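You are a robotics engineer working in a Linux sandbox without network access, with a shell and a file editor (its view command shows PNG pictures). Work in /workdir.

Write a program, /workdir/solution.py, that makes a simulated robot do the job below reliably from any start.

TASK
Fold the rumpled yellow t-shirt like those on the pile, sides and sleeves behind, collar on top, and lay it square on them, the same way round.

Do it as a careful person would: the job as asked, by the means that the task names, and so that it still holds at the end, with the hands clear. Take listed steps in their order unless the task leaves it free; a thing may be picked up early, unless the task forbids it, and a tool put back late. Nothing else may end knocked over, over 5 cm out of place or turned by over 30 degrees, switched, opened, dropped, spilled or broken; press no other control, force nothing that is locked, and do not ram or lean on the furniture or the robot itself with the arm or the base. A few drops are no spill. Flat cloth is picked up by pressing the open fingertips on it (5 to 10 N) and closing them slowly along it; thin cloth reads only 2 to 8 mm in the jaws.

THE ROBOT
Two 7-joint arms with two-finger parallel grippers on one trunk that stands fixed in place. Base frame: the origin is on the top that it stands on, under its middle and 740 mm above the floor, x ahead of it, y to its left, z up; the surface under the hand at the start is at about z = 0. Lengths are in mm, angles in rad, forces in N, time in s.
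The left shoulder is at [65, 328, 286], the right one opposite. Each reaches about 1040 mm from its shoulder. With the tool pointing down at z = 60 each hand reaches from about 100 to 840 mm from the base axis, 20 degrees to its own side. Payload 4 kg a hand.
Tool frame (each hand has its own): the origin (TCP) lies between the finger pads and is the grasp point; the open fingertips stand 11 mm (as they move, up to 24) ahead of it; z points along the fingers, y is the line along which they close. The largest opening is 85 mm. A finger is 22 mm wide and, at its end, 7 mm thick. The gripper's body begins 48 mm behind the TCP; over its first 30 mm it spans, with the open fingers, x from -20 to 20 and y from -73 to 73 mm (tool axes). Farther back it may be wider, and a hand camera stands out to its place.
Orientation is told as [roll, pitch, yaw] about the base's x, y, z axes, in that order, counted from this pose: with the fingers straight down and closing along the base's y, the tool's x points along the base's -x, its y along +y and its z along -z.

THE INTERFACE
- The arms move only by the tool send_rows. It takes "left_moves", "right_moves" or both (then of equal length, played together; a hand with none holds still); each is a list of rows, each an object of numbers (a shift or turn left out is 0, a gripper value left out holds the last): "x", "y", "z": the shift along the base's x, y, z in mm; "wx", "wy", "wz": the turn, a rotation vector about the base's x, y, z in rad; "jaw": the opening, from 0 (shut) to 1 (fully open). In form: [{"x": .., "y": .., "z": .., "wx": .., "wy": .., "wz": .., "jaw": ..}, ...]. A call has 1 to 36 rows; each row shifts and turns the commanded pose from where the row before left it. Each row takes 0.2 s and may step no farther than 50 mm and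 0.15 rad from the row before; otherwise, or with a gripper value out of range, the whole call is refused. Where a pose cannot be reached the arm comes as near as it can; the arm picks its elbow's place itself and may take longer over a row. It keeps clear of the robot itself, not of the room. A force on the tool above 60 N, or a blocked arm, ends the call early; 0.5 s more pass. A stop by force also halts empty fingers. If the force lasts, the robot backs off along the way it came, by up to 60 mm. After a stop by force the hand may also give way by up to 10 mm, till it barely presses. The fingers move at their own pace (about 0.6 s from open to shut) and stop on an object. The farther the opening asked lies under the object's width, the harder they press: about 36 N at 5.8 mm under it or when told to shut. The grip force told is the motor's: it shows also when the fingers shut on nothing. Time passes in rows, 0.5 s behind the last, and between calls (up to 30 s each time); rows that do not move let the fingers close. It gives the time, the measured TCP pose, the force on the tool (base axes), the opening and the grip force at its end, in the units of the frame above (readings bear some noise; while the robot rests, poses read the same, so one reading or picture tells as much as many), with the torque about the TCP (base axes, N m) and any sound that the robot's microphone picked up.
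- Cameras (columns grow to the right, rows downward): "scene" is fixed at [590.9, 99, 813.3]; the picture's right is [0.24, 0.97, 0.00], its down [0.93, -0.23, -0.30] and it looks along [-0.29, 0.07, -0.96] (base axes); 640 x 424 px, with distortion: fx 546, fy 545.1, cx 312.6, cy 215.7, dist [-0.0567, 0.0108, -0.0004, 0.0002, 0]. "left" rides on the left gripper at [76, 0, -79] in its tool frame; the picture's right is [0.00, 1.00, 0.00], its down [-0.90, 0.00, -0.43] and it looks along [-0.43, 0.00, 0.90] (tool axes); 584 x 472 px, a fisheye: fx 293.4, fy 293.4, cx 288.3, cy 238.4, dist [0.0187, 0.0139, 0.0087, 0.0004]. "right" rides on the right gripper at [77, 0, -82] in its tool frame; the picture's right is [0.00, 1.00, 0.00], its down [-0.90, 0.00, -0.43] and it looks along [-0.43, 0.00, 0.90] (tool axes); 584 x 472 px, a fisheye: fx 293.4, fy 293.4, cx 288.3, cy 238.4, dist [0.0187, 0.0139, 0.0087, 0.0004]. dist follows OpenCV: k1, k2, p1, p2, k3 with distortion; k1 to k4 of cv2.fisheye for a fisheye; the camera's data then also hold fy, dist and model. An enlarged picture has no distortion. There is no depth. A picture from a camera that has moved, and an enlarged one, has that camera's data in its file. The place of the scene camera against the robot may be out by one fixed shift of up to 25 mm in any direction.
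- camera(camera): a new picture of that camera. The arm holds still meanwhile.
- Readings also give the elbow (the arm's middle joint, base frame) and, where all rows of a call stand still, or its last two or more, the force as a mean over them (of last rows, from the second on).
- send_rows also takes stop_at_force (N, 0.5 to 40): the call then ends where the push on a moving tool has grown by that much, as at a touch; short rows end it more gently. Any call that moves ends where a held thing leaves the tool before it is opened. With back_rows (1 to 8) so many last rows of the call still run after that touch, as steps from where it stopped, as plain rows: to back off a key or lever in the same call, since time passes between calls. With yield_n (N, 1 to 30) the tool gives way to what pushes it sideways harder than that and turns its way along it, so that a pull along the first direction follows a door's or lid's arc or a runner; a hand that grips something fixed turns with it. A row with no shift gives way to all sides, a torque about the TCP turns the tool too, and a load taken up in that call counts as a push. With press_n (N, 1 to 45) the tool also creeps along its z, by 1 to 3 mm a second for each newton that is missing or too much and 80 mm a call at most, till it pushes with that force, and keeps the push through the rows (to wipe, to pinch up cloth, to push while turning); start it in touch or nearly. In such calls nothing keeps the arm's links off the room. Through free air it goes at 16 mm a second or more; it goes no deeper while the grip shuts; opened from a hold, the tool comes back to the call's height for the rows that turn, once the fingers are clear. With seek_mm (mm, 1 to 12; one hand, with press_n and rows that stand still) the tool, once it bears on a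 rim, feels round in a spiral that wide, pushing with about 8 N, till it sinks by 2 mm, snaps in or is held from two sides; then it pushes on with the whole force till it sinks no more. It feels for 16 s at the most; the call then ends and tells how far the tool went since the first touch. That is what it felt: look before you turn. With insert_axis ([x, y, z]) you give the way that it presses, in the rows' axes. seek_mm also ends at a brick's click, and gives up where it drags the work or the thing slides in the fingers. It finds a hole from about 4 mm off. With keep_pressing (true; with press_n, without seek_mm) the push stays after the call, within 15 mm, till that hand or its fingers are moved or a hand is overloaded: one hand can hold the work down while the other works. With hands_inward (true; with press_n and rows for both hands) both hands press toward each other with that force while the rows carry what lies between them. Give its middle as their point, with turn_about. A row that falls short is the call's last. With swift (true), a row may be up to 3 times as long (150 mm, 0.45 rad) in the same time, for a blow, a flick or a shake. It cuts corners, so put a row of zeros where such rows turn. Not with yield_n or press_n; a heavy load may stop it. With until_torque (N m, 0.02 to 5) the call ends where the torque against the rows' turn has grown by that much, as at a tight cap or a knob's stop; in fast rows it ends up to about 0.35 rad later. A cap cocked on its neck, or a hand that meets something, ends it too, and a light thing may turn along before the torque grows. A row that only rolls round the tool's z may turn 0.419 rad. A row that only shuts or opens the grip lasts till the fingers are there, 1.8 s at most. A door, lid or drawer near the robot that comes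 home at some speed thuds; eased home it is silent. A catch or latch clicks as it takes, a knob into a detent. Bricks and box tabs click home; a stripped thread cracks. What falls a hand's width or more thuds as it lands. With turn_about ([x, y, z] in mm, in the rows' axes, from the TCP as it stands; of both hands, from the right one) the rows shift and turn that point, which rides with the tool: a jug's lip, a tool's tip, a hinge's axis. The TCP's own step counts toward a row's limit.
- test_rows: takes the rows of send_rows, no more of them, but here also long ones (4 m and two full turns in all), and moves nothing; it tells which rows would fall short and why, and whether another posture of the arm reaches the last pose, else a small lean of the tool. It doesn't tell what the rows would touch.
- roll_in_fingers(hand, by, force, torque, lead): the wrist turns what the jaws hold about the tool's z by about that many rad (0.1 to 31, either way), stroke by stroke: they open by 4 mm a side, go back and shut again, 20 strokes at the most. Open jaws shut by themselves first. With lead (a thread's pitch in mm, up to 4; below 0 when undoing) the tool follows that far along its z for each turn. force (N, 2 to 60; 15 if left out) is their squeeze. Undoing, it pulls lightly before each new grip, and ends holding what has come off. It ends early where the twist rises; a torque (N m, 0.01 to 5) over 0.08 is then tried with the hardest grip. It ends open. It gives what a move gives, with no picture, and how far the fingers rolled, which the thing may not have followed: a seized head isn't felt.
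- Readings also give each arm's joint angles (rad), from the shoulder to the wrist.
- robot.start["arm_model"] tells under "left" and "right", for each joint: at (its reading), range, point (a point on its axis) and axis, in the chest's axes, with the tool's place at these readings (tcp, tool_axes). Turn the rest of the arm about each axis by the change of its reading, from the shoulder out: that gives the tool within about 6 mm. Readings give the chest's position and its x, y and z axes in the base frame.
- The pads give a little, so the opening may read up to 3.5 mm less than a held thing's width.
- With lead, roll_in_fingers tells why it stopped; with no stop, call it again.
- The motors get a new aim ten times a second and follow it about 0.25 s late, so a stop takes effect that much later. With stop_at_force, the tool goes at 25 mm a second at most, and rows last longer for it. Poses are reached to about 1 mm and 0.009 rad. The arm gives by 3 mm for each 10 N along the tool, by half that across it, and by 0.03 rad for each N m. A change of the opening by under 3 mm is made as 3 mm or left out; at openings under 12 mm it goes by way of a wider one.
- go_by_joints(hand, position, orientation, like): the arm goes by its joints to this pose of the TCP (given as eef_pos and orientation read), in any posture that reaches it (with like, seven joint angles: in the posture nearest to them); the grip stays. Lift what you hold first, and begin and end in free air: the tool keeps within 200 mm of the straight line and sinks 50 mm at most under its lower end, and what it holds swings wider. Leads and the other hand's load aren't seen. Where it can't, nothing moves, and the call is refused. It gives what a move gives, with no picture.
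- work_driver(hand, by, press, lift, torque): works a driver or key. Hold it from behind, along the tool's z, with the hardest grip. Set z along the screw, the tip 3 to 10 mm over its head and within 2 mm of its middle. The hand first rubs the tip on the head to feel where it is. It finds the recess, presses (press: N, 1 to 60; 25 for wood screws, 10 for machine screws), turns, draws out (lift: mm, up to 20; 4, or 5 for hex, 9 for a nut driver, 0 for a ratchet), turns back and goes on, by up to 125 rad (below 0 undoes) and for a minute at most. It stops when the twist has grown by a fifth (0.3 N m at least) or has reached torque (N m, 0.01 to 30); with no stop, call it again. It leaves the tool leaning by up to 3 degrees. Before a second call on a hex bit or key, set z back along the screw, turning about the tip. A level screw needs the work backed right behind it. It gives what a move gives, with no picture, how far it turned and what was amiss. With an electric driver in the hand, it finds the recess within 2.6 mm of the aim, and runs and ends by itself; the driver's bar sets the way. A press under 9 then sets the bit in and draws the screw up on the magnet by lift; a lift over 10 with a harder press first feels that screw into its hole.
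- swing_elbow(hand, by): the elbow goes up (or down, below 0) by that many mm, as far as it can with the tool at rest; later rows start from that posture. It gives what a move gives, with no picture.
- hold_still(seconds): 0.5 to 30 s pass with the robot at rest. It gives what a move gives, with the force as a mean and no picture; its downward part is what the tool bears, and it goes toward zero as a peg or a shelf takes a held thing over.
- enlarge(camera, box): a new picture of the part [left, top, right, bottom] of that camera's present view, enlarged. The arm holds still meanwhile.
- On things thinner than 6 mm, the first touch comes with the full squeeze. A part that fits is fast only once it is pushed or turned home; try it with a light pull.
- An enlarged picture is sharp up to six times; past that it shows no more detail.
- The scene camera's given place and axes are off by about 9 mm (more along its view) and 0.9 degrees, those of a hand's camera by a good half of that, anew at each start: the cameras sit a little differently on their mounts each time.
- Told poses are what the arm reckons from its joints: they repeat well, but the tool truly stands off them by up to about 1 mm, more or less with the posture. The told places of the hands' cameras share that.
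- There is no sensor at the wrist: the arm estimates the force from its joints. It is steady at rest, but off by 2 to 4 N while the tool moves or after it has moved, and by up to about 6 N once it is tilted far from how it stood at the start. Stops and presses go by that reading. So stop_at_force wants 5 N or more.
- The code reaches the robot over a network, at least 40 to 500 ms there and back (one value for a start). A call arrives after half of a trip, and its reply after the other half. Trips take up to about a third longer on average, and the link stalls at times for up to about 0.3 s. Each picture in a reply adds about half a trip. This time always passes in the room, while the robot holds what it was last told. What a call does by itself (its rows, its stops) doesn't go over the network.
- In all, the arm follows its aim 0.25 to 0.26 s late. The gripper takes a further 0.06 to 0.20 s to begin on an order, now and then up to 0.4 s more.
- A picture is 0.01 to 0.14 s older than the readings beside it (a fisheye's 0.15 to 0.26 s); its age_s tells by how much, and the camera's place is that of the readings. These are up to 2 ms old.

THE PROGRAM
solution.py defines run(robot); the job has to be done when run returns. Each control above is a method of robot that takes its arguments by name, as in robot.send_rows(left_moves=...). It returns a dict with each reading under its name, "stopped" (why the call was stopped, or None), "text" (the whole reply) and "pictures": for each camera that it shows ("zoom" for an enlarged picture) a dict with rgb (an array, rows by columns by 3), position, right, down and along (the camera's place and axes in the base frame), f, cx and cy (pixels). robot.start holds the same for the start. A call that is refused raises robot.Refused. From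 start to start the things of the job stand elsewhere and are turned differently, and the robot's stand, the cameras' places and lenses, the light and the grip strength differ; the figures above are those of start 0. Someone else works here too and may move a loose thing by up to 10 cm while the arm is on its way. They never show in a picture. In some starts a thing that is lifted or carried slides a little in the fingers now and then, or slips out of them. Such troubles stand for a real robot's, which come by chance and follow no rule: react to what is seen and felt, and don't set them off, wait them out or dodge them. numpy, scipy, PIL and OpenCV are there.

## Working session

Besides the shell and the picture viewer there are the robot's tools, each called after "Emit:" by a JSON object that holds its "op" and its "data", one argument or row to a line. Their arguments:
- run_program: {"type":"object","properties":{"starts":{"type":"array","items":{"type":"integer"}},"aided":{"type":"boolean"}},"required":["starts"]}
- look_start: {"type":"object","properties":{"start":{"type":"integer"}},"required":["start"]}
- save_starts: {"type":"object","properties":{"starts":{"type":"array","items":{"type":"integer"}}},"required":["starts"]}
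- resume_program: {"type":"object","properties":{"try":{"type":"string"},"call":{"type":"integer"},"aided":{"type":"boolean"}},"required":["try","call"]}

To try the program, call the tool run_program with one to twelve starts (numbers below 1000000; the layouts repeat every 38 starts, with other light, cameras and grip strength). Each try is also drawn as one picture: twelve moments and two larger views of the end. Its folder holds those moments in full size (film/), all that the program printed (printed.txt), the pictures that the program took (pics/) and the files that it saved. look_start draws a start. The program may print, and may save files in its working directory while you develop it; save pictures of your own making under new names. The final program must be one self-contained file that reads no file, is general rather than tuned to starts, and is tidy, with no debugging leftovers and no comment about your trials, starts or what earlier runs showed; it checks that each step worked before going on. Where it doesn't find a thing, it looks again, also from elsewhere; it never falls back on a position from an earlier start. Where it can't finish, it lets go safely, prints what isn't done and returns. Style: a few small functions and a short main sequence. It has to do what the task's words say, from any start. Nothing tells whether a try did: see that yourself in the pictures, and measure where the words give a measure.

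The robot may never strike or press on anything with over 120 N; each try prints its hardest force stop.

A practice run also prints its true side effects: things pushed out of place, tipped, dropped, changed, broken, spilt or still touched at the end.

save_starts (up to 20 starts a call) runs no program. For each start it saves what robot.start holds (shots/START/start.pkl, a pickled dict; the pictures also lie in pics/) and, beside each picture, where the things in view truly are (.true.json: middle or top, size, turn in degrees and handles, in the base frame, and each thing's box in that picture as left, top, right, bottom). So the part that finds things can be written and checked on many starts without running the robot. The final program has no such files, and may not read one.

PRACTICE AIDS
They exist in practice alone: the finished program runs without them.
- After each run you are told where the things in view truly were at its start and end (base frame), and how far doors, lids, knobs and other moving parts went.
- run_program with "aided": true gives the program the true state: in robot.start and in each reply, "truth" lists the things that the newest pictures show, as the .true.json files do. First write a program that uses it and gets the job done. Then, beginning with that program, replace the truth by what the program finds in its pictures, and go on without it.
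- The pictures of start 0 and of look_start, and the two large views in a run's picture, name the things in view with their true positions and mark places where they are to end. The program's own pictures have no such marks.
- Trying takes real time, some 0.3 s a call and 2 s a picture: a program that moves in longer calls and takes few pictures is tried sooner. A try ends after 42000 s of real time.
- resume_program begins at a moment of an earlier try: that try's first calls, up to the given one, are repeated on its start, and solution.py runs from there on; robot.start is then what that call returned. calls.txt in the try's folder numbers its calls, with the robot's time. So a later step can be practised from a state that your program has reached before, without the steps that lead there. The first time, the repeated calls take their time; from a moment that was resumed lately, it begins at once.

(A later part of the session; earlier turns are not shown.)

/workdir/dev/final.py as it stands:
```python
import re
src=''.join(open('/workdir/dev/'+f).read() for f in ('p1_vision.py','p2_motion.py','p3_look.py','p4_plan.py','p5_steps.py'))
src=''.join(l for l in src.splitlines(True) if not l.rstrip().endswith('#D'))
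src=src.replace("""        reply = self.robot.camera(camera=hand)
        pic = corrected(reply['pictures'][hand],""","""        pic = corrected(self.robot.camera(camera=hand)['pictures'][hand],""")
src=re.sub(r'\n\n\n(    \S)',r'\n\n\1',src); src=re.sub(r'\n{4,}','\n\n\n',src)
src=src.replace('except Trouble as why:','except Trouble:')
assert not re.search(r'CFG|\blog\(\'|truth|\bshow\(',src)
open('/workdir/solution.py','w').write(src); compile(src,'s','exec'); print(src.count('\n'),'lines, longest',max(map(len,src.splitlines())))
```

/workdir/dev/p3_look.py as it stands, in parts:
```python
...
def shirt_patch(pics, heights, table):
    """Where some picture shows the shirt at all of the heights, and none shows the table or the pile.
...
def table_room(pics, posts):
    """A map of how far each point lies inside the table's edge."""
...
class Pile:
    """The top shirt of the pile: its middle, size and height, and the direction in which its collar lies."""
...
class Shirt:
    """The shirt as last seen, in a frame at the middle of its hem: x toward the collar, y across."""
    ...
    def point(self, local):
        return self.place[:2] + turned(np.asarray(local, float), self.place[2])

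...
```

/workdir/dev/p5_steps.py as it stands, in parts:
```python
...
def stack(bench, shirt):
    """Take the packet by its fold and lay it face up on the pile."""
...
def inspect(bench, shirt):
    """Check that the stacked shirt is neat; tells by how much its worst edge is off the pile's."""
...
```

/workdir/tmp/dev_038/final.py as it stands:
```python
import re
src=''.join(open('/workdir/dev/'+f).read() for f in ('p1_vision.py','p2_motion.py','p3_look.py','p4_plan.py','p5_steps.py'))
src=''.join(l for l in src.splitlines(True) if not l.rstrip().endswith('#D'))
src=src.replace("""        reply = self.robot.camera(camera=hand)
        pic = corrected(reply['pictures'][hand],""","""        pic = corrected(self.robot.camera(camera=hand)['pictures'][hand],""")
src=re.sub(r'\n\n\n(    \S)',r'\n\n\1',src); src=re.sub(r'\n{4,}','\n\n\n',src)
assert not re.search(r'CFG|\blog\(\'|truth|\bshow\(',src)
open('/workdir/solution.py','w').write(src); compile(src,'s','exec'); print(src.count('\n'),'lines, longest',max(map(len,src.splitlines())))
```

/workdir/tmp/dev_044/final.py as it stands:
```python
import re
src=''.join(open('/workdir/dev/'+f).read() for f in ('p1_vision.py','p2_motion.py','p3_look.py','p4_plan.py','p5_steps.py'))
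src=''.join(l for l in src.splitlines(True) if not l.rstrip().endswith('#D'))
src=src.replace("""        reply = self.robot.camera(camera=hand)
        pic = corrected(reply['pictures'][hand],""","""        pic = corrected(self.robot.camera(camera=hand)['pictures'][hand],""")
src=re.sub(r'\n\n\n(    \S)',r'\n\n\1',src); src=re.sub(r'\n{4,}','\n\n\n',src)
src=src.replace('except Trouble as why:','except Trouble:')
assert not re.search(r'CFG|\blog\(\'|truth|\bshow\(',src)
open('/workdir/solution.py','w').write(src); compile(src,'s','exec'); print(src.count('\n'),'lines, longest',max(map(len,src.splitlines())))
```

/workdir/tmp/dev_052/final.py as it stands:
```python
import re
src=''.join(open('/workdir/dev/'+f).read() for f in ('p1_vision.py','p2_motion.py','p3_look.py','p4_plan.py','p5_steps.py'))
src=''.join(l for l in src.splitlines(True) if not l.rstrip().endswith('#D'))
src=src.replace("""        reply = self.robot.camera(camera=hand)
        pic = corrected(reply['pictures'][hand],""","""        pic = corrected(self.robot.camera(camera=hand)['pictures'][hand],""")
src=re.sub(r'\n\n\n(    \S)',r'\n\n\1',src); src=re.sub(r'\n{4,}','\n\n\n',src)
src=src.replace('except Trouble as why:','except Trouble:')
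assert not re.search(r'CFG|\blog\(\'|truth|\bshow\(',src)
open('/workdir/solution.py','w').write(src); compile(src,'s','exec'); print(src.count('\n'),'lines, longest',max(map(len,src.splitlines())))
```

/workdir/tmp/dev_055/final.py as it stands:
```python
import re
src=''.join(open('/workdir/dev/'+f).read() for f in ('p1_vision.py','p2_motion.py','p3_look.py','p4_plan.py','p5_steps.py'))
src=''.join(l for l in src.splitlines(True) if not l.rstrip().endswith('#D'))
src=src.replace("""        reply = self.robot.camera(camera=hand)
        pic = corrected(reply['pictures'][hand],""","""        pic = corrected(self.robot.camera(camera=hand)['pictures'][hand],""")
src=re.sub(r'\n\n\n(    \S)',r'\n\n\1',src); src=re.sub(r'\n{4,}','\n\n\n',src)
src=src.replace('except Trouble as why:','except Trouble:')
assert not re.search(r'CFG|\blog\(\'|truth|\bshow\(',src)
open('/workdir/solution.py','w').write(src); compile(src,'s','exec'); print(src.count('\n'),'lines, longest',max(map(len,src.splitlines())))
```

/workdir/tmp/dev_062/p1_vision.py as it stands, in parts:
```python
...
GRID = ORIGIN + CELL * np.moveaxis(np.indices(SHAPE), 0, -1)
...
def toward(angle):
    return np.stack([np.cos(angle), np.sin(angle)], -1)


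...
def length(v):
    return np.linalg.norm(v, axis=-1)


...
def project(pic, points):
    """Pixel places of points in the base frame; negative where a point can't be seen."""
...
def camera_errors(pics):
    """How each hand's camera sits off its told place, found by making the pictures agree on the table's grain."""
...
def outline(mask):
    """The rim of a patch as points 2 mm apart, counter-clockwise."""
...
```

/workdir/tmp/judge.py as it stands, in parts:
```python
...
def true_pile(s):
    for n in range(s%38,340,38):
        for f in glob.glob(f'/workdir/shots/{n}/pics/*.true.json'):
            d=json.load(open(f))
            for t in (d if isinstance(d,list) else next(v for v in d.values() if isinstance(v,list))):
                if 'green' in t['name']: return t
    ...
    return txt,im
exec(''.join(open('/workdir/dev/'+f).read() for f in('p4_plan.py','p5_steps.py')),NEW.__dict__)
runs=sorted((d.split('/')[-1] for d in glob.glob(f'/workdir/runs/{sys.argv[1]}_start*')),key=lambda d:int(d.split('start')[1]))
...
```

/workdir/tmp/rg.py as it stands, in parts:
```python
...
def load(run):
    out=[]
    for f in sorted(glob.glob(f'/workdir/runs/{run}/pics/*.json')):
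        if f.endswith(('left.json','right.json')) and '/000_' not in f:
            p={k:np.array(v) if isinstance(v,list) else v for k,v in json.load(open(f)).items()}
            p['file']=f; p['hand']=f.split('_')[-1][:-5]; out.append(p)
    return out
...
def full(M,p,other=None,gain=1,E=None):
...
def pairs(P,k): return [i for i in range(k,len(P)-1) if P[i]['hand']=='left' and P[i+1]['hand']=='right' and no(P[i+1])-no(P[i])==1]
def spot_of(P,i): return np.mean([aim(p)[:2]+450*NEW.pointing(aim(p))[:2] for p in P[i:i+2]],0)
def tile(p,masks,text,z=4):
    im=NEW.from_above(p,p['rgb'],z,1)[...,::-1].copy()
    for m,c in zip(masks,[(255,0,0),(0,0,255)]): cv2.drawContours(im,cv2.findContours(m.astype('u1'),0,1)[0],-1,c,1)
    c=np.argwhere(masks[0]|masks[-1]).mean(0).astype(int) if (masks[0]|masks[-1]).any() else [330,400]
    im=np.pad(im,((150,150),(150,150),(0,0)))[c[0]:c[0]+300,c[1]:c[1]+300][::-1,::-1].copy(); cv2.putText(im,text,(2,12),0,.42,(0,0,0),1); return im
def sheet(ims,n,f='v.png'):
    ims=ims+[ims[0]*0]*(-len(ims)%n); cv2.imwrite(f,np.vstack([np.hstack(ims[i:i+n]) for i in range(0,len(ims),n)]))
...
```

```bash
cd /workdir; grep -h -m1 " pile \|^pile" runs/052_start*/printed.txt runs/049_start*/printed.txt runs/038_start*/printed.txt | head -40; cd dev; python3 final.py; cd ..; cp solution.py tmp/final_063.py; mkdir -p tmp/dev_063; cp dev/p[0-9]*.py tmp/dev_063/; python3 -m pyflakes solution.py 2>&1 | head; diff tmp/final_062.py solution.py; awk 'length>120' solution.py | head; grep -n "#D\|log(\|open(\|truth\|CFG" solution.py | head
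```

```text
1263 lines, longest 126
python3.13: No module named pyflakes
1094c1094
<     """The hands' paths for the packet's track. They allow for cloth landing off to where the fingers lean,
---
>     """The hands' paths for the packet's track. They allow for cloth landing off its place when the fingers lean,
1104a1105
>     drag = 28 * max(0.1 - max(nearer[-1, 4:6] @ up, other[-1, 4:6] @ up), 0)
1108a1110
>         path[4:, :2] += drag * up
1164a1167,1181
> def collar_middle(bench, shirt):
>     """How far across lies the line about which the seams of the stacked shirt's collar mirror each other."""
>     spots = pose(shirt.point(np.dstack(np.mgrid[30:106, -100:101])), bench.pile.top + 20)[..., :3]
>     match = 0
>     for pic in shirt.pics:
>         pixels = project(pic, spots)
>         cloth = np.isin(cv2.remap(pic['labels'], *pixels, cv2.INTER_NEAREST), (GLARE, YELLOW))
>         inside = ndimage.binary_erosion(cloth, iterations=5, border_value=1)
>         grey = ndimage.gaussian_filter(cv2.remap(pic['rgb'].mean(-1, 'f4'), *pixels, cv2.INTER_LINEAR), 1)
>         seams = inside * np.sqrt(ndimage.black_tophat(grey, 11))
>         seams -= inside * seams.sum() / max(inside.sum(), 1)
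>         match += sum(np.convolve(row, row, 'same') for row in seams)
>     return np.argmax(match) / 2 - 50
> 
> 
1176,1178c1193,1196
<     loose = max(sticking_out(bench, shirt), peeping_out(bench, shirt))
<     if abs(np.ptp(sides) - pile.width) > 28 or loose > 18 or fill < 0.83:
<         raise Trouble('the shirt on the pile is not neat')
---
>     if abs(np.ptp(sides) - pile.width) > 28 or fill < 0.83 or abs(collar_middle(bench, shirt) - sides.mean()) > 27:
>         raise Trouble('the shirt on the pile is out of shape')
>     if sticking_out(bench, shirt) > 18 or peeping_out(bench, shirt) > 15:
>         raise Trouble('a part of the shirt on the pile sticks out')
    """An aim for a hand's fingertips, or an array of them. lean is the fingers' level direction, as long as their tilt."""
            effort = np.maximum(length(change[..., :3]) / step, (abs(change[..., 3]) + length(change[..., 4:6])) / 0.145)
                rows[h] += [dict(zip(('x', 'y', 'z', 'wx', 'wy', 'wz', 'jaw'), map(float, [*s, leg[h][6]]))) for s in steps]
        legs = [{h: self.drawn_back(h, aim) for h, aim in end.items()} for end in ({h: self.at(h) for h in HANDS}, aims)]
        cost += excess(125 - to_posts[..., 0].min((-1, -2)), 15) + excess(140 - to_posts[..., :3, 1:].min((-1, -2, -3)), 15)
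    behind it. lay tells for the last stations how far short of the end they are, their height and their backward lean."""
        pic, labels = max(zip(self.pics, label_maps(self.pics, z)[0]), key=lambda view: np.sum(view[1][chest] == YELLOW))
        inside = ndimage.binary_erosion(ndimage.binary_closing(np.isin(labels, (GLARE, YELLOW)), iterations=12), iterations=2)
                + excess(60 - self.pile.distance(points), np.tile(pile_give, 2)).max(-1) + excess(80 - gaps.min(-1), 15))
        return paths, cost + bench.regrip_cost(place) + again * excess(50 - bench.room(track[..., -1, :, :2]), 12).sum(-1)
86:    view = np.log(from_above(pic, pic['rgb'].mean(-1, 'f4'), 0, cv2.INTER_LINEAR) + 10)
```

```bash
cd /workdir; sed -n 1198,1265p solution.py; python3 -c "import solution"; rm -rf __pycache__; ls runs | sed 's/.*start//' | sort -nu | awk '$1>827' | tr '\n' ' '; ls shots | sort -n | tail -3
```

```text
# ---------------------------------------------------------------- the job

ROUNDS = 3


def persist(step, bench, shirt):
    """Do a step; after a pinch that missed, look again and repeat it."""
    for _ in range(2):
        with suppress(Missed):
            return step(bench, shirt)
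        let_go(bench.arms, HANDS)
        shirt.see(z=4 + bench.floor(shirt.middle))
    step(bench, shirt)


def fold_and_stack(bench, shirt):
    """The whole job, from however the shirt lies."""
    shirt.see()
    spread(bench, shirt)
    fold_sides(bench, shirt)
    persist(fold_half, bench, shirt)
    tidy(bench, shirt)
    for _ in range(3):
        persist(stack, bench, shirt)
        if inspect(bench, shirt) < 24:
            return
    raise Trouble('the shirt does not lie square on the pile')


def survey(arms):
    """Find the shirt, the pile and the table's edges."""
    arms.camera_error = dict.fromkeys(HANDS, np.zeros(6))
    shirt = Shirt(arms)
    turned_pics = [pic for hand in HANDS for pic in look_turned(arms, hand, shirt.middle)]
    pics = [pic for spot in SURVEY for pic in look(arms, spot)]
    arms.camera_error = camera_errors(turned_pics + pics)
    pics = [corrected(pic, arms.camera_error[pic['hand']]) for pic in pics]
    room = table_room(pics, arms.posts)
    arms.table = room > 0
    seen = pile_patch(pics, 30, arms.table)
    bench = Bench(arms, room, Pile(arms, GRID[seen].mean(0) if seen.any() else SURVEY[0]))
    return bench, shirt


def run(robot):
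    arms = Arms(robot)
    arms.unwind()
    bench = None
    for _ in range(ROUNDS):
        try:
            if not bench:
                bench, shirt = survey(arms)
            fold_and_stack(bench, shirt)
            arms.travel({})
            return
        except (Trouble, robot.Refused) as why:
            trouble = why
            if bench:
                put_down(bench)
        except OutOfReach as why:
            trouble = why
            break
    arms.travel({})
    print(f'Not done: the shirt does not lie neatly folded on the pile ({trouble}).')
1034 1050 1058 1094
1095
1096
```

Emit:
{"op": "run_program", "data": {
  "starts": [874,877,880,882,886,888,889,891,895,904,909,911],
  "aided": false
}}

```text
start 874: the program ran to its end; ended at 1004 s after 377 calls; force stops 0; side effects: none; picture: runs/063_start874/film.png
truly, at the start (base frame, mm): yellow t-shirt middle [493.0, 134.0, 32.0], its own corners (two of the hem, then the upper outer ends) [[433.0, 82.0, 1.0], [486.0, 133.0, 1.0], [592.0, 85.0, 1.0], [403.0, 162.0, 1.0]], the middle of its top edge [574.0, 166.0, 5.0], 21% lying open; folded green t-shirt middle [290.0, 399.0, 31.0], turned 136.0 degrees; folded blue t-shirt middle [277.0, 396.0, 10.0], turned 134.0 degrees
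truly, at the end (base frame, mm): yellow t-shirt middle [300.0, 406.0, 56.0], its own corners (two of the hem, then the upper outer ends) [[277.0, 316.0, 47.0], [212.0, 391.0, 51.0], [245.0, 408.0, 60.0], [327.0, 372.0, 51.0]], the middle of its top edge [222.0, 314.0, 43.0], 29% lying open; folded green t-shirt middle [290.0, 398.0, 31.0], turned 136.0 degrees; folded blue t-shirt middle [277.0, 396.0, 10.0], turned 134.0 degrees

start 877: the program ran to its end; ended at 866 s after 321 calls; force stops 0; side effects: none; picture: runs/063_start877/film.png
truly, at the start (base frame, mm): yellow t-shirt middle [535.0, -74.0, 32.0], its own corners (two of the hem, then the upper outer ends) [[487.0, -11.0, 1.0], [534.0, -67.0, 1.0], [480.0, -170.0, 1.0], [568.0, 14.0, 1.0]], the middle of its top edge [563.0, -157.0, 5.0], 21% lying open; folded green t-shirt middle [752.0, 205.0, 31.0], turned 46.0 degrees; folded blue t-shirt middle [750.0, 218.0, 10.0], turned 44.0 degrees
truly, at the end (base frame, mm): yellow t-shirt middle [762.0, 189.0, 56.0], its own corners (two of the hem, then the upper outer ends) [[657.0, 195.0, 49.0], [769.0, 259.0, 47.0], [763.0, 280.0, 46.0], [734.0, 184.0, 47.0]], the middle of its top edge [668.0, 275.0, 43.0], 31% lying open

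start 880: the program ran to its end; ended at 1349 s after 523 calls; force stops 0; side effects: none; picture: runs/063_start880/film.png
truly, at the start (base frame, mm): yellow t-shirt middle [496.0, 169.0, 32.0], its own corners (two of the hem, then the upper outer ends) [[426.0, 131.0, 1.0], [488.0, 169.0, 1.0], [582.0, 100.0, 1.0], [414.0, 216.0, 1.0]], the middle of its top edge [581.0, 184.0, 5.0], 21% lying open; folded green t-shirt middle [290.0, 399.0, 31.0], turned 136.0 degrees; folded blue t-shirt middle [277.0, 396.0, 10.0], turned 134.0 degrees
truly, at the end (base frame, mm): yellow t-shirt middle [708.0, -52.0, 10.0], its own corners (two of the hem, then the upper outer ends) [[633.0, -79.0, 13.0], [669.0, -248.0, 14.0], [578.0, -204.0, 11.0], [751.0, 184.0, 21.0]], the middle of its top edge [591.0, 52.0, 4.0], 51% lying open; folded green t-shirt middle [289.0, 398.0, 31.0], turned 136.0 degrees; folded blue t-shirt middle [277.0, 396.0, 10.0], turned 134.0 degrees
Not done: the shirt does not lie neatly folded on the pile (the shirt does not come to lie flat).

start 882: the program ran to its end; ended at 336 s after 127 calls; force stops 0; side effects: none; picture: runs/063_start882/film.png
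truly, at the start (base frame, mm): yellow t-shirt middle [415.0, -3.0, 32.0], its own corners (two of the hem, then the upper outer ends) [[336.0, -8.0, 1.0], [408.0, 1.0, 1.0], [465.0, -101.0, 1.0], [359.0, 74.0, 1.0]], the middle of its top edge [499.0, -25.0, 5.0], 20% lying open; folded green t-shirt middle [387.0, 377.0, 31.0], turned 91.0 degrees; folded blue t-shirt middle [376.0, 384.0, 10.0], turned 89.0 degrees
truly, at the end (base frame, mm): yellow t-shirt middle [397.0, 375.0, 55.0], its own corners (two of the hem, then the upper outer ends) [[319.0, 326.0, 48.0], [327.0, 439.0, 54.0], [358.0, 431.0, 51.0], [382.0, 328.0, 50.0]], the middle of its top edge [270.0, 370.0, 41.0], 31% lying open; folded green t-shirt middle [387.0, 377.0, 31.0], turned 91.0 degrees; folded blue t-shirt middle [376.0, 384.0, 10.0], turned 89.0 degrees

start 886: the program ran to its end; ended at 1557 s after 643 calls; force stops 0; side effects: none; picture: runs/063_start886/film.png
truly, at the start (base frame, mm): yellow t-shirt middle [568.0, -3.0, 32.0], its own corners (two of the hem, then the upper outer ends) [[507.0, 47.0, 1.0], [565.0, 4.0, 1.0], [537.0, -109.0, 1.0], [580.0, 91.0, 1.0]], the middle of its top edge [614.0, -76.0, 5.0], 20% lying open
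truly, at the end (base frame, mm): yellow t-shirt middle [839.0, 179.0, 55.0], its own corners (two of the hem, then the upper outer ends) [[744.0, 163.0, 49.0], [816.0, 255.0, 51.0], [849.0, 257.0, 55.0], [779.0, 183.0, 46.0]], the middle of its top edge [751.0, 271.0, 43.0], 30% lying open

start 888: the program ran to its end; ended at 699 s after 262 calls; force stops 0; side effects: none; picture: runs/063_start888/film.png
truly, at the start (base frame, mm): yellow t-shirt middle [424.0, 80.0, 32.0], its own corners (two of the hem, then the upper outer ends) [[359.0, 126.0, 1.0], [421.0, 87.0, 1.0], [402.0, -28.0, 1.0], [428.0, 175.0, 1.0]], the middle of its top edge [476.0, 11.0, 5.0], 20% lying open; folded green t-shirt middle [681.0, 276.0, 31.0], turned 46.0 degrees; folded blue t-shirt middle [679.0, 289.0, 10.0], turned 44.0 degrees
truly, at the end (base frame, mm): yellow t-shirt middle [694.0, 266.0, 55.0], its own corners (two of the hem, then the upper outer ends) [[601.0, 289.0, 47.0], [692.0, 360.0, 48.0], [710.0, 335.0, 57.0], [682.0, 292.0, 47.0]], the middle of its top edge [603.0, 352.0, 43.0], 32% lying open

start 889: the program ran to its end; ended at 373 s after 133 calls; force stops 0; side effects: none; picture: runs/063_start889/film.png
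truly, at the start (base frame, mm): yellow t-shirt middle [542.0, 86.0, 32.0], its own corners (two of the hem, then the upper outer ends) [[487.0, 29.0, 1.0], [535.0, 84.0, 1.0], [646.0, 47.0, 1.0], [450.0, 105.0, 1.0]], the middle of its top edge [619.0, 126.0, 5.0], 21% lying open; folded green t-shirt middle [290.0, 399.0, 31.0], turned 136.0 degrees; folded blue t-shirt middle [277.0, 396.0, 10.0], turned 134.0 degrees
truly, at the end (base frame, mm): yellow t-shirt middle [295.0, 407.0, 55.0], its own corners (two of the hem, then the upper outer ends) [[285.0, 307.0, 48.0], [211.0, 402.0, 58.0], [236.0, 423.0, 63.0], [315.0, 349.0, 56.0]], the middle of its top edge [207.0, 322.0, 43.0], 30% lying open; folded green t-shirt middle [290.0, 399.0, 31.0], turned 136.0 degrees; folded blue t-shirt middle [277.0, 396.0, 10.0], turned 134.0 degrees

start 891: the program ran to its end; ended at 314 s after 127 calls; force stops 0; side effects: none; picture: runs/063_start891/film.png
truly, at the start (base frame, mm): yellow t-shirt middle [461.0, -48.0, 32.0], its own corners (two of the hem, then the upper outer ends) [[387.0, -20.0, 1.0], [457.0, -42.0, 1.0], [466.0, -158.0, 1.0], [443.0, 45.0, 1.0]], the middle of its top edge [529.0, -103.0, 5.0], 21% lying open; folded green t-shirt middle [487.0, 377.0, 31.0], turned 91.0 degrees; folded blue t-shirt middle [476.0, 384.0, 10.0], turned 89.0 degrees
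truly, at the end (base frame, mm): yellow t-shirt middle [503.0, 377.0, 56.0], its own corners (two of the hem, then the upper outer ends) [[419.0, 307.0, 47.0], [419.0, 426.0, 50.0], [452.0, 452.0, 55.0], [495.0, 364.0, 59.0]], the middle of its top edge [380.0, 357.0, 43.0], 30% lying open; folded green t-shirt middle [487.0, 377.0, 31.0], turned 91.0 degrees; folded blue t-shirt middle [476.0, 384.0, 10.0], turned 89.0 degrees

start 895: the program ran to its end; ended at 1647 s after 678 calls; force stops 0; side effects: none; picture: runs/063_start895/film.png
truly, at the start (base frame, mm): yellow t-shirt middle [405.0, 216.0, 32.0], its own corners (two of the hem, then the upper outer ends) [[357.0, 279.0, 1.0], [405.0, 224.0, 1.0], [351.0, 120.0, 1.0], [438.0, 305.0, 1.0]], the middle of its top edge [434.0, 134.0, 5.0], 20% lying open
truly, at the end (base frame, mm): yellow t-shirt middle [428.0, 250.0, 9.0], its own corners (two of the hem, then the upper outer ends) [[468.0, 512.0, 11.0], [360.0, 306.0, 28.0], [519.0, 53.0, 4.0], [315.0, 325.0, 5.0]], the middle of its top edge [363.0, 105.0, 7.0], 50% lying open
Not done: the shirt does not lie neatly folded on the pile (the shirt does not come to lie flat).

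start 904: the program ran to its end; ended at 360 s after 133 calls; force stops 0; side effects: none; picture: runs/063_start904/film.png
truly, at the start (base frame, mm): yellow t-shirt middle [526.0, 23.0, 32.0], its own corners (two of the hem, then the upper outer ends) [[448.0, 10.0, 1.0], [519.0, 26.0, 1.0], [586.0, -69.0, 1.0], [463.0, 94.0, 1.0]], the middle of its top edge [612.0, 10.0, 5.0], 21% lying open; folded green t-shirt middle [487.0, 377.0, 31.0], turned 91.0 degrees; folded blue t-shirt middle [476.0, 384.0, 10.0], turned 89.0 degrees
truly, at the end (base frame, mm): yellow t-shirt middle [502.0, 376.0, 54.0], its own corners (two of the hem, then the upper outer ends) [[435.0, 315.0, 51.0], [442.0, 425.0, 58.0], [464.0, 398.0, 47.0], [484.0, 346.0, 52.0]], the middle of its top edge [381.0, 366.0, 43.0], 30% lying open; folded green t-shirt middle [487.0, 377.0, 31.0], turned 91.0 degrees; folded blue t-shirt middle [476.0, 384.0, 10.0], turned 89.0 degrees

start 909: the program ran to its end; ended at 314 s after 124 calls; force stops 0; side effects: none; picture: runs/063_start909/film.png
truly, at the start (base frame, mm): yellow t-shirt middle [512.0, 51.0, 32.0], its own corners (two of the hem, then the upper outer ends) [[433.0, 61.0, 1.0], [506.0, 56.0, 1.0], [543.0, -55.0, 1.0], [471.0, 137.0, 1.0]], the middle of its top edge [590.0, 14.0, 5.0], 21% lying open; folded green t-shirt middle [487.0, 377.0, 31.0], turned 91.0 degrees; folded blue t-shirt middle [476.0, 384.0, 10.0], turned 89.0 degrees
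truly, at the end (base frame, mm): yellow t-shirt middle [498.0, 378.0, 55.0], its own corners (two of the hem, then the upper outer ends) [[419.0, 307.0, 45.0], [442.0, 414.0, 56.0], [458.0, 433.0, 62.0], [485.0, 353.0, 52.0]], the middle of its top edge [369.0, 373.0, 40.0], 30% lying open; folded green t-shirt middle [487.0, 377.0, 31.0], turned 91.0 degrees; folded blue t-shirt middle [476.0, 384.0, 10.0], turned 89.0 degrees

start 911: the program ran to its end; ended at 380 s after 136 calls; force stops 0; side effects: none; picture: runs/063_start911/film.png
truly, at the start (base frame, mm): yellow t-shirt middle [331.0, 132.0, 32.0], its own corners (two of the hem, then the upper outer ends) [[296.0, 204.0, 1.0], [331.0, 140.0, 1.0], [259.0, 48.0, 1.0], [380.0, 213.0, 1.0]], the middle of its top edge [343.0, 46.0, 5.0], 21% lying open; folded green t-shirt middle [611.0, 346.0, 31.0], turned 46.0 degrees; folded blue t-shirt middle [608.0, 359.0, 10.0], turned 44.0 degrees
truly, at the end (base frame, mm): yellow t-shirt middle [621.0, 338.0, 55.0], its own corners (two of the hem, then the upper outer ends) [[540.0, 355.0, 51.0], [621.0, 421.0, 48.0], [633.0, 418.0, 55.0], [593.0, 383.0, 45.0]], the middle of its top edge [527.0, 428.0, 42.0], 31% lying open; folded green t-shirt middle [611.0, 346.0, 31.0], turned 46.0 degrees; folded blue t-shirt middle [608.0, 359.0, 10.0], turned 44.0 degrees
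```

```bash
cd /workdir; cat tmp/allv.py; echo -----; cat tmp/rg.py; echo -----; cat tmp/jut.py; echo ----; head -20 runs/063_start880/calls.txt; ls runs/063_start880/pics | wc -l; ls runs/063_start880/pics | head -20
```

```text
import sys; from rg import *
ims=[]
for run in sys.argv[1:]:
    M=NEW; P=load(run); k=next(i for i in range(len(P)) if P[i]['hand']==P[i+1]['hand']=='left')
    E=M.camera_errors([full(M,p) for p in P[k:k+4]]+[p for i in range(k+4,k+12,2) for p in two(M,P,i)])
    tab=M.table_room([p for i in range(k+4,k+12,2) for p in two(M,P,i,E=E)],POSTS)>0
    for i in pairs(P,k+12):
        pics=two(M,P,i,E=E); m=M.shirt_patch(pics,8,tab)
        if m.sum()>1000 and M.length(M.GRID[m].mean(0)-spot_of(P,i))<200: ims.append(cv2.resize(tile(pics[0],[m],f'{run[-3:]} {no(P[i])}'),(196,196),interpolation=cv2.INTER_AREA))
sheet(ims,8,'w.png')
-----
# regression of the shirt's patch: old code against new, with optional extra gain
import sys,glob,json,re,types,pickle,numpy as np,cv2,time
def mod(d):
    m=types.ModuleType('m'); exec(''.join(open(d+'/'+f).read() for f in ('p1_vision.py','p0_debug.py','p2_motion.py','p3_look.py')),m.__dict__); m.log=lambda *a:None; return m
OLD,NEW=mod('/workdir/tmp/dev_034'),mod('/workdir/dev')
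def load(run):
    out=[]
    for f in sorted(glob.glob(f'/workdir/runs/{run}/pics/*.json')):
        if f.endswith(('left.json','right.json')) and '/000_' not in f:
            p={k:np.array(v) if isinstance(v,list) else v for k,v in json.load(open(f)).items()}
            p['file']=f; p['hand']=f.split('_')[-1][:-5]; out.append(p)
    return out
ST=pickle.load(open('/workdir/shots/0/start.pkl','rb')); ARM={h:NEW.Arm(ST,h) for h in NEW.HANDS}; POSTS=np.array([[0,0],ARM['left'].foot,ARM['right'].foot])
def aim(p):
    z=.9*p['along']-.43*p['down']; x=-.43*p['along']-.9*p['down']; t=p['position']-76*x+103*z
    return NEW.pose(t[:2],t[2],0,NEW.unit(z[:2])*np.arccos(min(1,-z[2])))
def full(M,p,other=None,gain=1,E=None):
    p=dict(p); p['rgb']=np.clip(cv2.imread(p['file'][:-4]+'png')[...,::-1]*float(gain),0,255).astype('u1'); p['labels']=M.label(p); links=[[[0,0,0],[0,0,600]]]
    for h,arm in ARM.items():
        a=aim(p) if h==p['hand'] else aim(other) if other else NEW.pose(arm.foot*[1,1.15]+[330,0],376)
        j=[[*arm.foot,0],arm.shoulder,*arm.elbow_and_wrist(a)]; links+=zip(j,j[1:]+[a[:3]]*(h!=p['hand']))
    pts=np.vstack([np.linspace(a,b,12) for a,b in links])
    for u,v,far in zip(*M.project(p,pts),M.length(pts-p['position'])):
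        if u!=-99: cv2.circle(p['labels'],(int(u),int(v)),int(p['f']*62/far),0,-1)
    return M.corrected(p,E[p['hand']]) if E else p
def two(M,P,i,gain=(1,1),E=None): return [full(M,P[i],P[i+1],gain[0],E),full(M,P[i+1],P[i],gain[1],E)]
def setup(run):
    P=load(run); k=next(i for i in range(len(P)) if P[i]['hand']==P[i+1]['hand']=='left')
    e=np.array(eval(re.findall(r'^calib \d+ (\[.*?\])',open(f'/workdir/runs/{run}/log.txt').read(),re.M)[0])); return P,k,dict(zip(NEW.HANDS,e.reshape(2,6)))
no=lambda p:int(p['file'].split('/')[-1][:3])
def pairs(P,k): return [i for i in range(k,len(P)-1) if P[i]['hand']=='left' and P[i+1]['hand']=='right' and no(P[i+1])-no(P[i])==1]
def spot_of(P,i): return np.mean([aim(p)[:2]+450*NEW.pointing(aim(p))[:2] for p in P[i:i+2]],0)
def tile(p,masks,text,z=4):
    im=NEW.from_above(p,p['rgb'],z,1)[...,::-1].copy()
    for m,c in zip(masks,[(255,0,0),(0,0,255)]): cv2.drawContours(im,cv2.findContours(m.astype('u1'),0,1)[0],-1,c,1)
    c=np.argwhere(masks[0]|masks[-1]).mean(0).astype(int) if (masks[0]|masks[-1]).any() else [330,400]
    im=np.pad(im,((150,150),(150,150),(0,0)))[c[0]:c[0]+300,c[1]:c[1]+300][::-1,::-1].copy(); cv2.putText(im,text,(2,12),0,.42,(0,0,0),1); return im
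def sheet(ims,n,f='v.png'):
    ims=ims+[ims[0]*0]*(-len(ims)%n); cv2.imwrite(f,np.vstack([np.hstack(ims[i:i+n]) for i in range(0,len(ims),n)]))
def gap(a,b):
    from scipy import ndimage as nd
    return 2*max(nd.distance_transform_edt(~a)[b].max(initial=0),nd.distance_transform_edt(~b)[a].max(initial=0))
if __name__=='__main__':
    target=eval(sys.argv[1]); ims=[]
    for run in sys.argv[2:]:
        P,k,E=setup(run); ref=two(OLD,P,k+4); gain=[max(1,t/np.median(p['rgb'][...,0][p['labels']==OLD.WOOD])) if t else 1 for p,t in zip(ref,target)]
        ro=OLD.table_room([p for i in range(k+4,k+12,2) for p in two(OLD,P,i,E=E)],POSTS); rn=NEW.table_room([p for i in range(k+4,k+12,2) for p in two(NEW,P,i,gain,E)],POSTS); out=[]
        for i in pairs(P,k+12)[:12]:
            a=OLD.patch(two(OLD,P,i,E=E),OLD.YELLOW,4)
            if a.sum()<1000 or NEW.length(NEW.GRID[a].mean(0)-spot_of(P,i))>210: continue
            pics=two(NEW,P,i,gain,E); b=NEW.shirt_patch(pics,4,rn>0); out.append(round(gap(a,b)))
            if out[-1]>10: ims.append(tile(pics[0],[a,b],f'{run} {i} {out[-1]}'))
        print(run,np.round(gain,2),'table',round(gap(ro>0,rn>0)),out,flush=True)
    if ims: sheet(ims[:24],6)
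-----
import sys,os; from rg import *
from multiprocessing import Pool
src=open('judge.py').read(); exec(src[src.index('def true_pile'):src.index('def one')])
LV=np.arange(-90,81,10)
def one(run):
    M=NEW; s=int(run.split('start')[1]); P=load(run)
    if len(P)<20 : E=pickle.load(open(f'st_{s}.pkl','rb'))['E']; room=pickle.load(open(f'st_{s}.pkl','rb'))['room']
    else:
        k=next(i for i in range(len(P)) if P[i]['hand']==P[i+1]['hand']=='left')
        E=M.camera_errors([full(M,p) for p in P[k:k+4]]+[p for i in range(k+4,k+12,2) for p in two(M,P,i)]); room=M.table_room([p for i in range(k+4,k+12,2) for p in two(M,P,i,E=E)],POSTS)
    t=true_pile(s)
    place=np.r_[t['centre'][:2],np.radians(t['yaw']+90.)] if t else np.r_[823.,205,np.radians(136.)] if s%38==12 else np.r_[{13:877.,24:977.}[s%38],-187,np.radians(91.)]
    pickle.dump((two(M,P,len(P)-2,E=E),room>0,place),open(f'endpk/{run}.pkl','wb'))
os.makedirs('endpk',exist_ok=True)
runs=[d.split('/')[-1] for r in sys.argv[1:] for d in sorted(glob.glob(f'/workdir/runs/{r}_start*'))]
with Pool(2) as pool: pool.map(one,[r for r in runs if not os.path.exists(f'endpk/{r}.pkl')])
M=NEW; ims=[]
for run in runs:
    pics,table,place=pickle.load(open(f'endpk/{run}.pkl','rb')); sh=M.Shirt.__new__(M.Shirt); sh.place=place; out=[]; both=M.shirt_patch(pics,50,table)
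    for i,side in enumerate((-1,1)):
        pic=min(pics,key=lambda p:abs(sh.local(p['position'][:2])[1]-side*95))
        sh.outline=M.outline(M.blob(both|(M.from_above(pic,pic['labels'],50)==M.YELLOW))); e=side*np.array([sh.edges(l)[i] for l in LV])
        chord=(e-np.linspace(e[0],e[-1],len(e))).max(); step=(e[:-2]-e[2:])[:-1].max(); out+=[e.max()-np.percentile(e,60),step,chord]
        if chord>14 or step>10:
            st=1.25; g=np.stack(np.meshgrid(np.arange(160,-160,-st),np.arange(140,-140,-st),indexing='ij'),-1)
            im=cv2.remap(pic['rgb'],*M.project(pic,np.dstack([sh.point(g),np.full(g.shape[:2],50)])),1)[...,::-1].copy()
            r=sh.rim[side*sh.rim[:,1]>50]; [cv2.circle(im,tuple(int(v) for v in q),0,(255,0,0)) for q in ([140,160]-r[:,::-1])/st]
            cv2.putText(im,run.replace('_start',' ')+' %.0f %.0f %.0f'%tuple(out[-3:]),(3,16),0,.55,(0,0,0),2); ims.append((chord,im))
    print(run[:3],run[9:],np.round(out).astype(int),end='; ')
sheet([m for c,m in sorted(ims,key=lambda t:-t[0])[:21]],7)
----
1 8.7 s go_by_joints
2 16.3 s go_by_joints
3 18.5 s send_rows
4 18.6 s camera
5 18.8 s camera
6 21.7 s send_rows
7 21.8 s camera
8 22.0 s camera
9 27.6 s send_rows
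10 27.7 s camera
11 34.0 s send_rows
12 34.1 s camera
13 38.3 s send_rows
14 38.4 s camera
15 45.3 s send_rows
16 45.4 s camera
17 50.9 s send_rows
18 52.5 s go_by_joints
19 54.0 s go_by_joints
20 56.3 s send_rows
194
000_left.json
000_left.png
000_right.json
000_right.png
000_scene.json
000_scene.png
006_left.json
006_left.png
007_right.json
007_right.png
010_left.json
010_left.png
011_right.json
011_right.png
014_left.json
014_left.png
017_left.json
017_left.png
019_right.json
019_right.png
```

View /workdir/runs/063_start880/film.png

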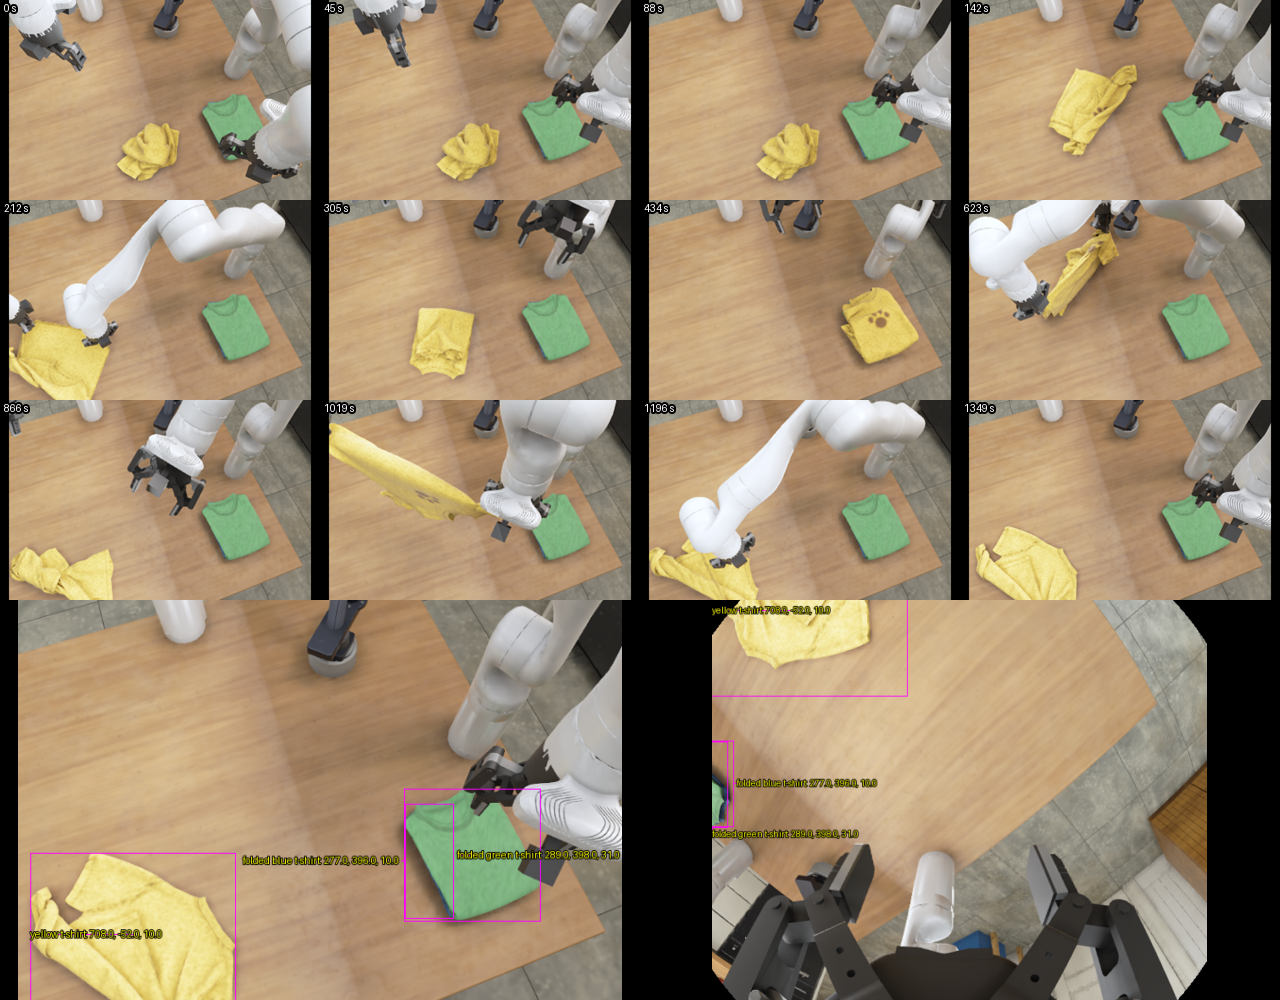

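View /workdir/runs/063_start895/film.png

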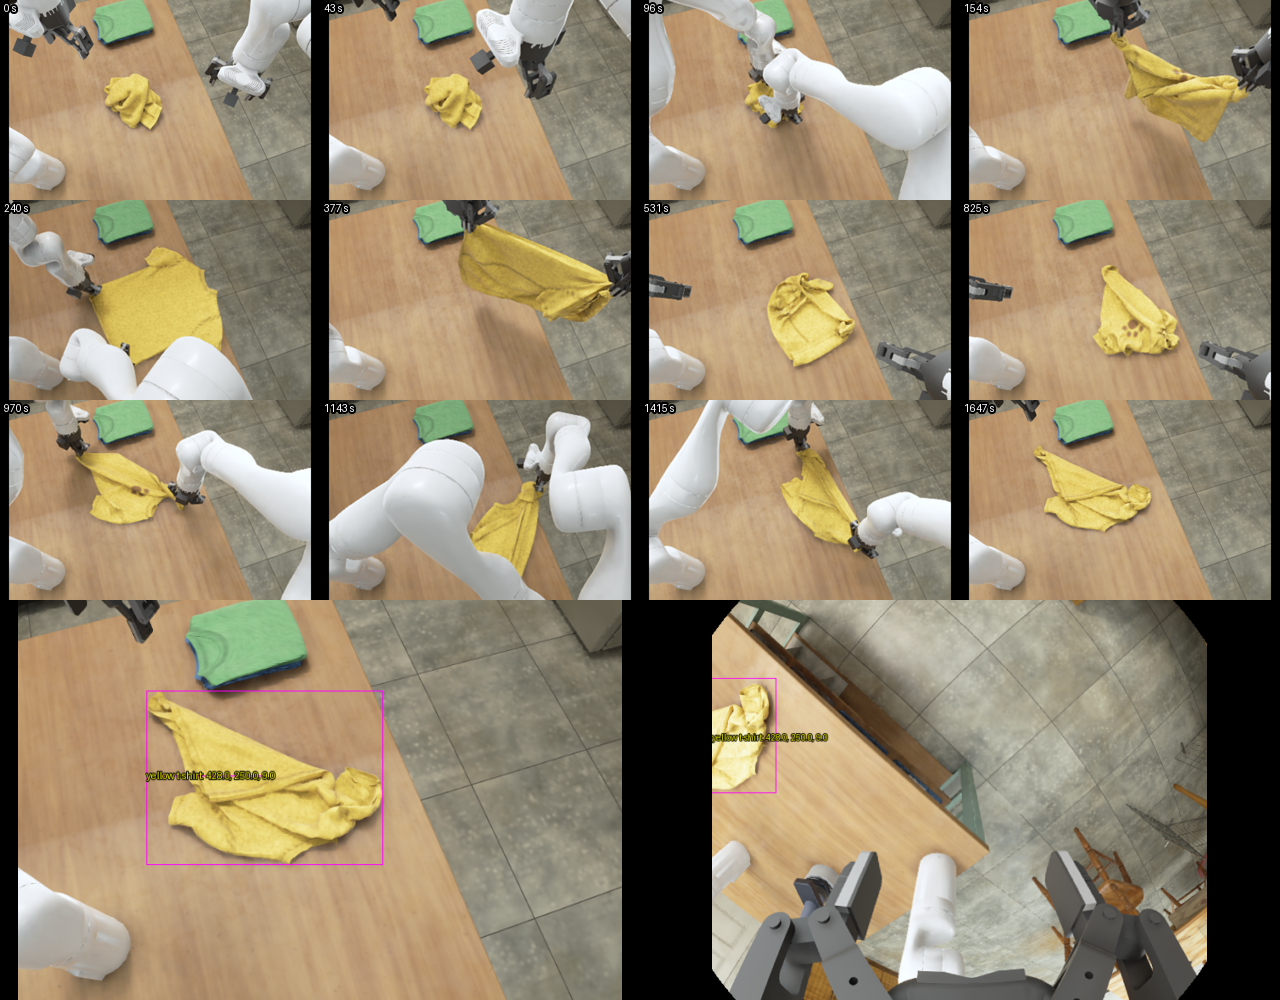

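```bash
cd /workdir/tmp; cat > why.py <<'E'
import sys,os; from rg import *
from multiprocessing import Pool
src=open('judge.py').read(); exec(src[src.index('def true_pile'):src.index('def one')])
M=NEW; exec(''.join(open('/workdir/dev/'+f).read() for f in('p4_plan.py','p5_steps.py')),M.__dict__); M.end_pictures=lambda *a:0; M.truth=lambda *a:0
def one(s):
    run=f'063_start{s}'; P=load(run); M.log=lambda *a:0
    k=next(i for i in range(len(P)) if P[i]['hand']==P[i+1]['hand']=='left')
    E=M.camera_errors([full(M,p) for p in P[k:k+4]]+[p for i in range(k+4,k+12,2) for p in two(M,P,i)]); tab=M.table_room([p for i in range(k+4,k+12,2) for p in two(M,P,i,E=E)],POSTS)>0
    t=true_pile(s)
    place=np.r_[t['centre'][:2],np.radians(t['yaw']+90.)] if t else np.r_[823.,205,np.radians(136.)]
    pickle.dump((two(M,P,len(P)-2,E=E),tab,place),open(f'endpk/{run}.pkl','wb'))
    out,ims,allv=[],[],[]
    for i in pairs(P,k+12):
        near=M.length(spot_of(P,i)-place[:2])<90
        if not near and s not in (880,895): continue
        pics=two(M,P,i,E=E)
        if s in (880,895):
            m=M.shirt_patch(pics,8,tab)
            if m.sum()>1000 and M.length(M.GRID[m].mean(0)-spot_of(P,i))<200: allv.append(cv2.resize(tile(pics[0],[m],f'{s} {no(P[i])}'),(160,160),interpolation=cv2.INTER_AREA))
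        if not near: continue
        sh=M.Shirt.__new__(M.Shirt); sh.pics=pics; sh.see=lambda *a:0; sh.mask=M.shirt_patch(pics,np.array([44,66]),tab)
        if sh.mask.sum()<3000 or M.length(M.GRID[sh.mask].mean(0)-place[:2])>70: continue
        sh.outline=M.outline(sh.mask)
        p=M.Pile.__new__(M.Pile); p.middle=place[:2]; p.width,p.long,p.top=187,228,40; p.up=M.toward(place[2]); L=[]; M.log=lambda *a:L.append(a)
        b=types.SimpleNamespace(pile=p,arms=types.SimpleNamespace(table=tab,seen={}))
        try: r='ok %.0f'%M.inspect(b,sh)
        except M.Trouble as w: r='REDO '+str(w)
        l=L[-1]; out.append(f'{s} {no(P[i])}/{no(P[-1])} sides {l[1].round()} ends {l[2].round()} loose {l[4]:.0f} collar {l[6]:.0f} peep {l[8]:.0f} fill {l[10]:.2f} {r}')
        for pic in pics:
            st=1.7; g=np.stack(np.meshgrid(np.arange(160,-160,-st),np.arange(140,-140,-st),indexing='ij'),-1)
            im=cv2.remap(pic['rgb'],*M.project(pic,np.dstack([sh.point(g),np.full(g.shape[:2],50)])),1)[...,::-1].copy()
            cv2.rectangle(im,(int((140-93.5)/st),int((160-114)/st)),(int((140+93.5)/st),int((160+114)/st)),(0,0,255),1)
            cv2.putText(im,f'{s} {no(P[i])}',(3,14),0,.5,(0,0,0),2); ims.append(im)
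    return out,ims,allv
with Pool(min(os.cpu_count(),4)) as pool: R=pool.map(one,[895,880,874,877,886,888,882,889,891,904,909,911],1)
for o,_,_ in R: print(*o,sep='\n')
sheet([m for _,i,_ in R for m in i],10); sheet([m for _,_,a in R for m in a[:30]],10,'w.png')
E
nproc; time timeout 280 python3 why.py
```

```text
2

880 174/578 sides [-98.  93.] ends [-125.  119.] loose 11 collar -4 peep 25 fill 0.90 REDO a part of the shirt on the pile sticks out
880 181/578 sides [-98.  93.] ends [-125.  120.] loose 11 collar -4 peep 25 fill 0.90 REDO a part of the shirt on the pile sticks out
880 193/578 sides [-98.  95.] ends [-118.  123.] loose 8 collar 0 peep 26 fill 0.90 REDO a part of the shirt on the pile sticks out
880 206/578 sides [-97.  97.] ends [-113.  125.] loose 7 collar 30 peep 24 fill 0.88 REDO the shirt on the pile is out of shape
880 218/578 sides [-98.  97.] ends [-107.  128.] loose 4 collar 31 peep 23 fill 0.88 REDO the shirt on the pile is out of shape
874 180/429 sides [-90.  93.] ends [-116.  117.] loose 8 collar -4 peep 19 fill 0.91 REDO a part of the shirt on the pile sticks out
874 187/429 sides [-90.  93.] ends [-115.  117.] loose 7 collar -4 peep 16 fill 0.91 REDO a part of the shirt on the pile sticks out
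874 428/429 sides [-85.  96.] ends [-112.  116.] loose 7 collar 7 peep 8 fill 0.92 ok 9
877 153/371 sides [-87. 100.] ends [-115.  115.] loose 7 collar 23 peep 15 fill 0.90 REDO a part of the shirt on the pile sticks out
877 156/371 sides [-87. 100.] ends [-116.  115.] loose 7 collar 10 peep 16 fill 0.90 REDO a part of the shirt on the pile sticks out
877 370/371 sides [-88. 100.] ends [-124.  110.] loose 5 collar 3 peep 2 fill 0.91 ok 10
886 701/702 sides [-83. 104.] ends [-130.  102.] loose 4 collar -5 peep 6 fill 0.90 ok 16
888 152/307 sides [-83. 109.] ends [-120.  106.] loose 4 collar 10 peep 16 fill 0.90 REDO a part of the shirt on the pile sticks out
888 155/307 sides [-82. 109.] ends [-120.  107.] loose 4 collar 10 peep 18 fill 0.90 REDO a part of the shirt on the pile sticks out
888 306/307 sides [-93.  99.] ends [-118.  106.] loose 3 collar -5 peep 2 fill 0.90 ok 8
882 158/159 sides [-89.  97.] ends [-109.  118.] loose 3 collar 6 peep 12 fill 0.94 ok 5
889 166/167 sides [-94.  91.] ends [-108.  116.] loose 4 collar 0 peep 5 fill 0.95 ok 6
891 155/156 sides [-88. 101.] ends [-111.  119.] loose 7 collar 19 peep 8 fill 0.93 ok 7
904 165/166 sides [-91.  95.] ends [-112.  115.] loose 7 collar 12 peep 4 fill 0.92 ok 3
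909 154/155 sides [-86.  90.] ends [-112.  120.] loose 5 collar 11 peep 7 fill 0.95 ok 7
911 170/171 sides [-86.  94.] ends [-113.  111.] loose 9 collar 6 peep 11 fill 0.90 ok 8
real	0m54.365s
user	1m17.460s
sys	0m12.510s
```

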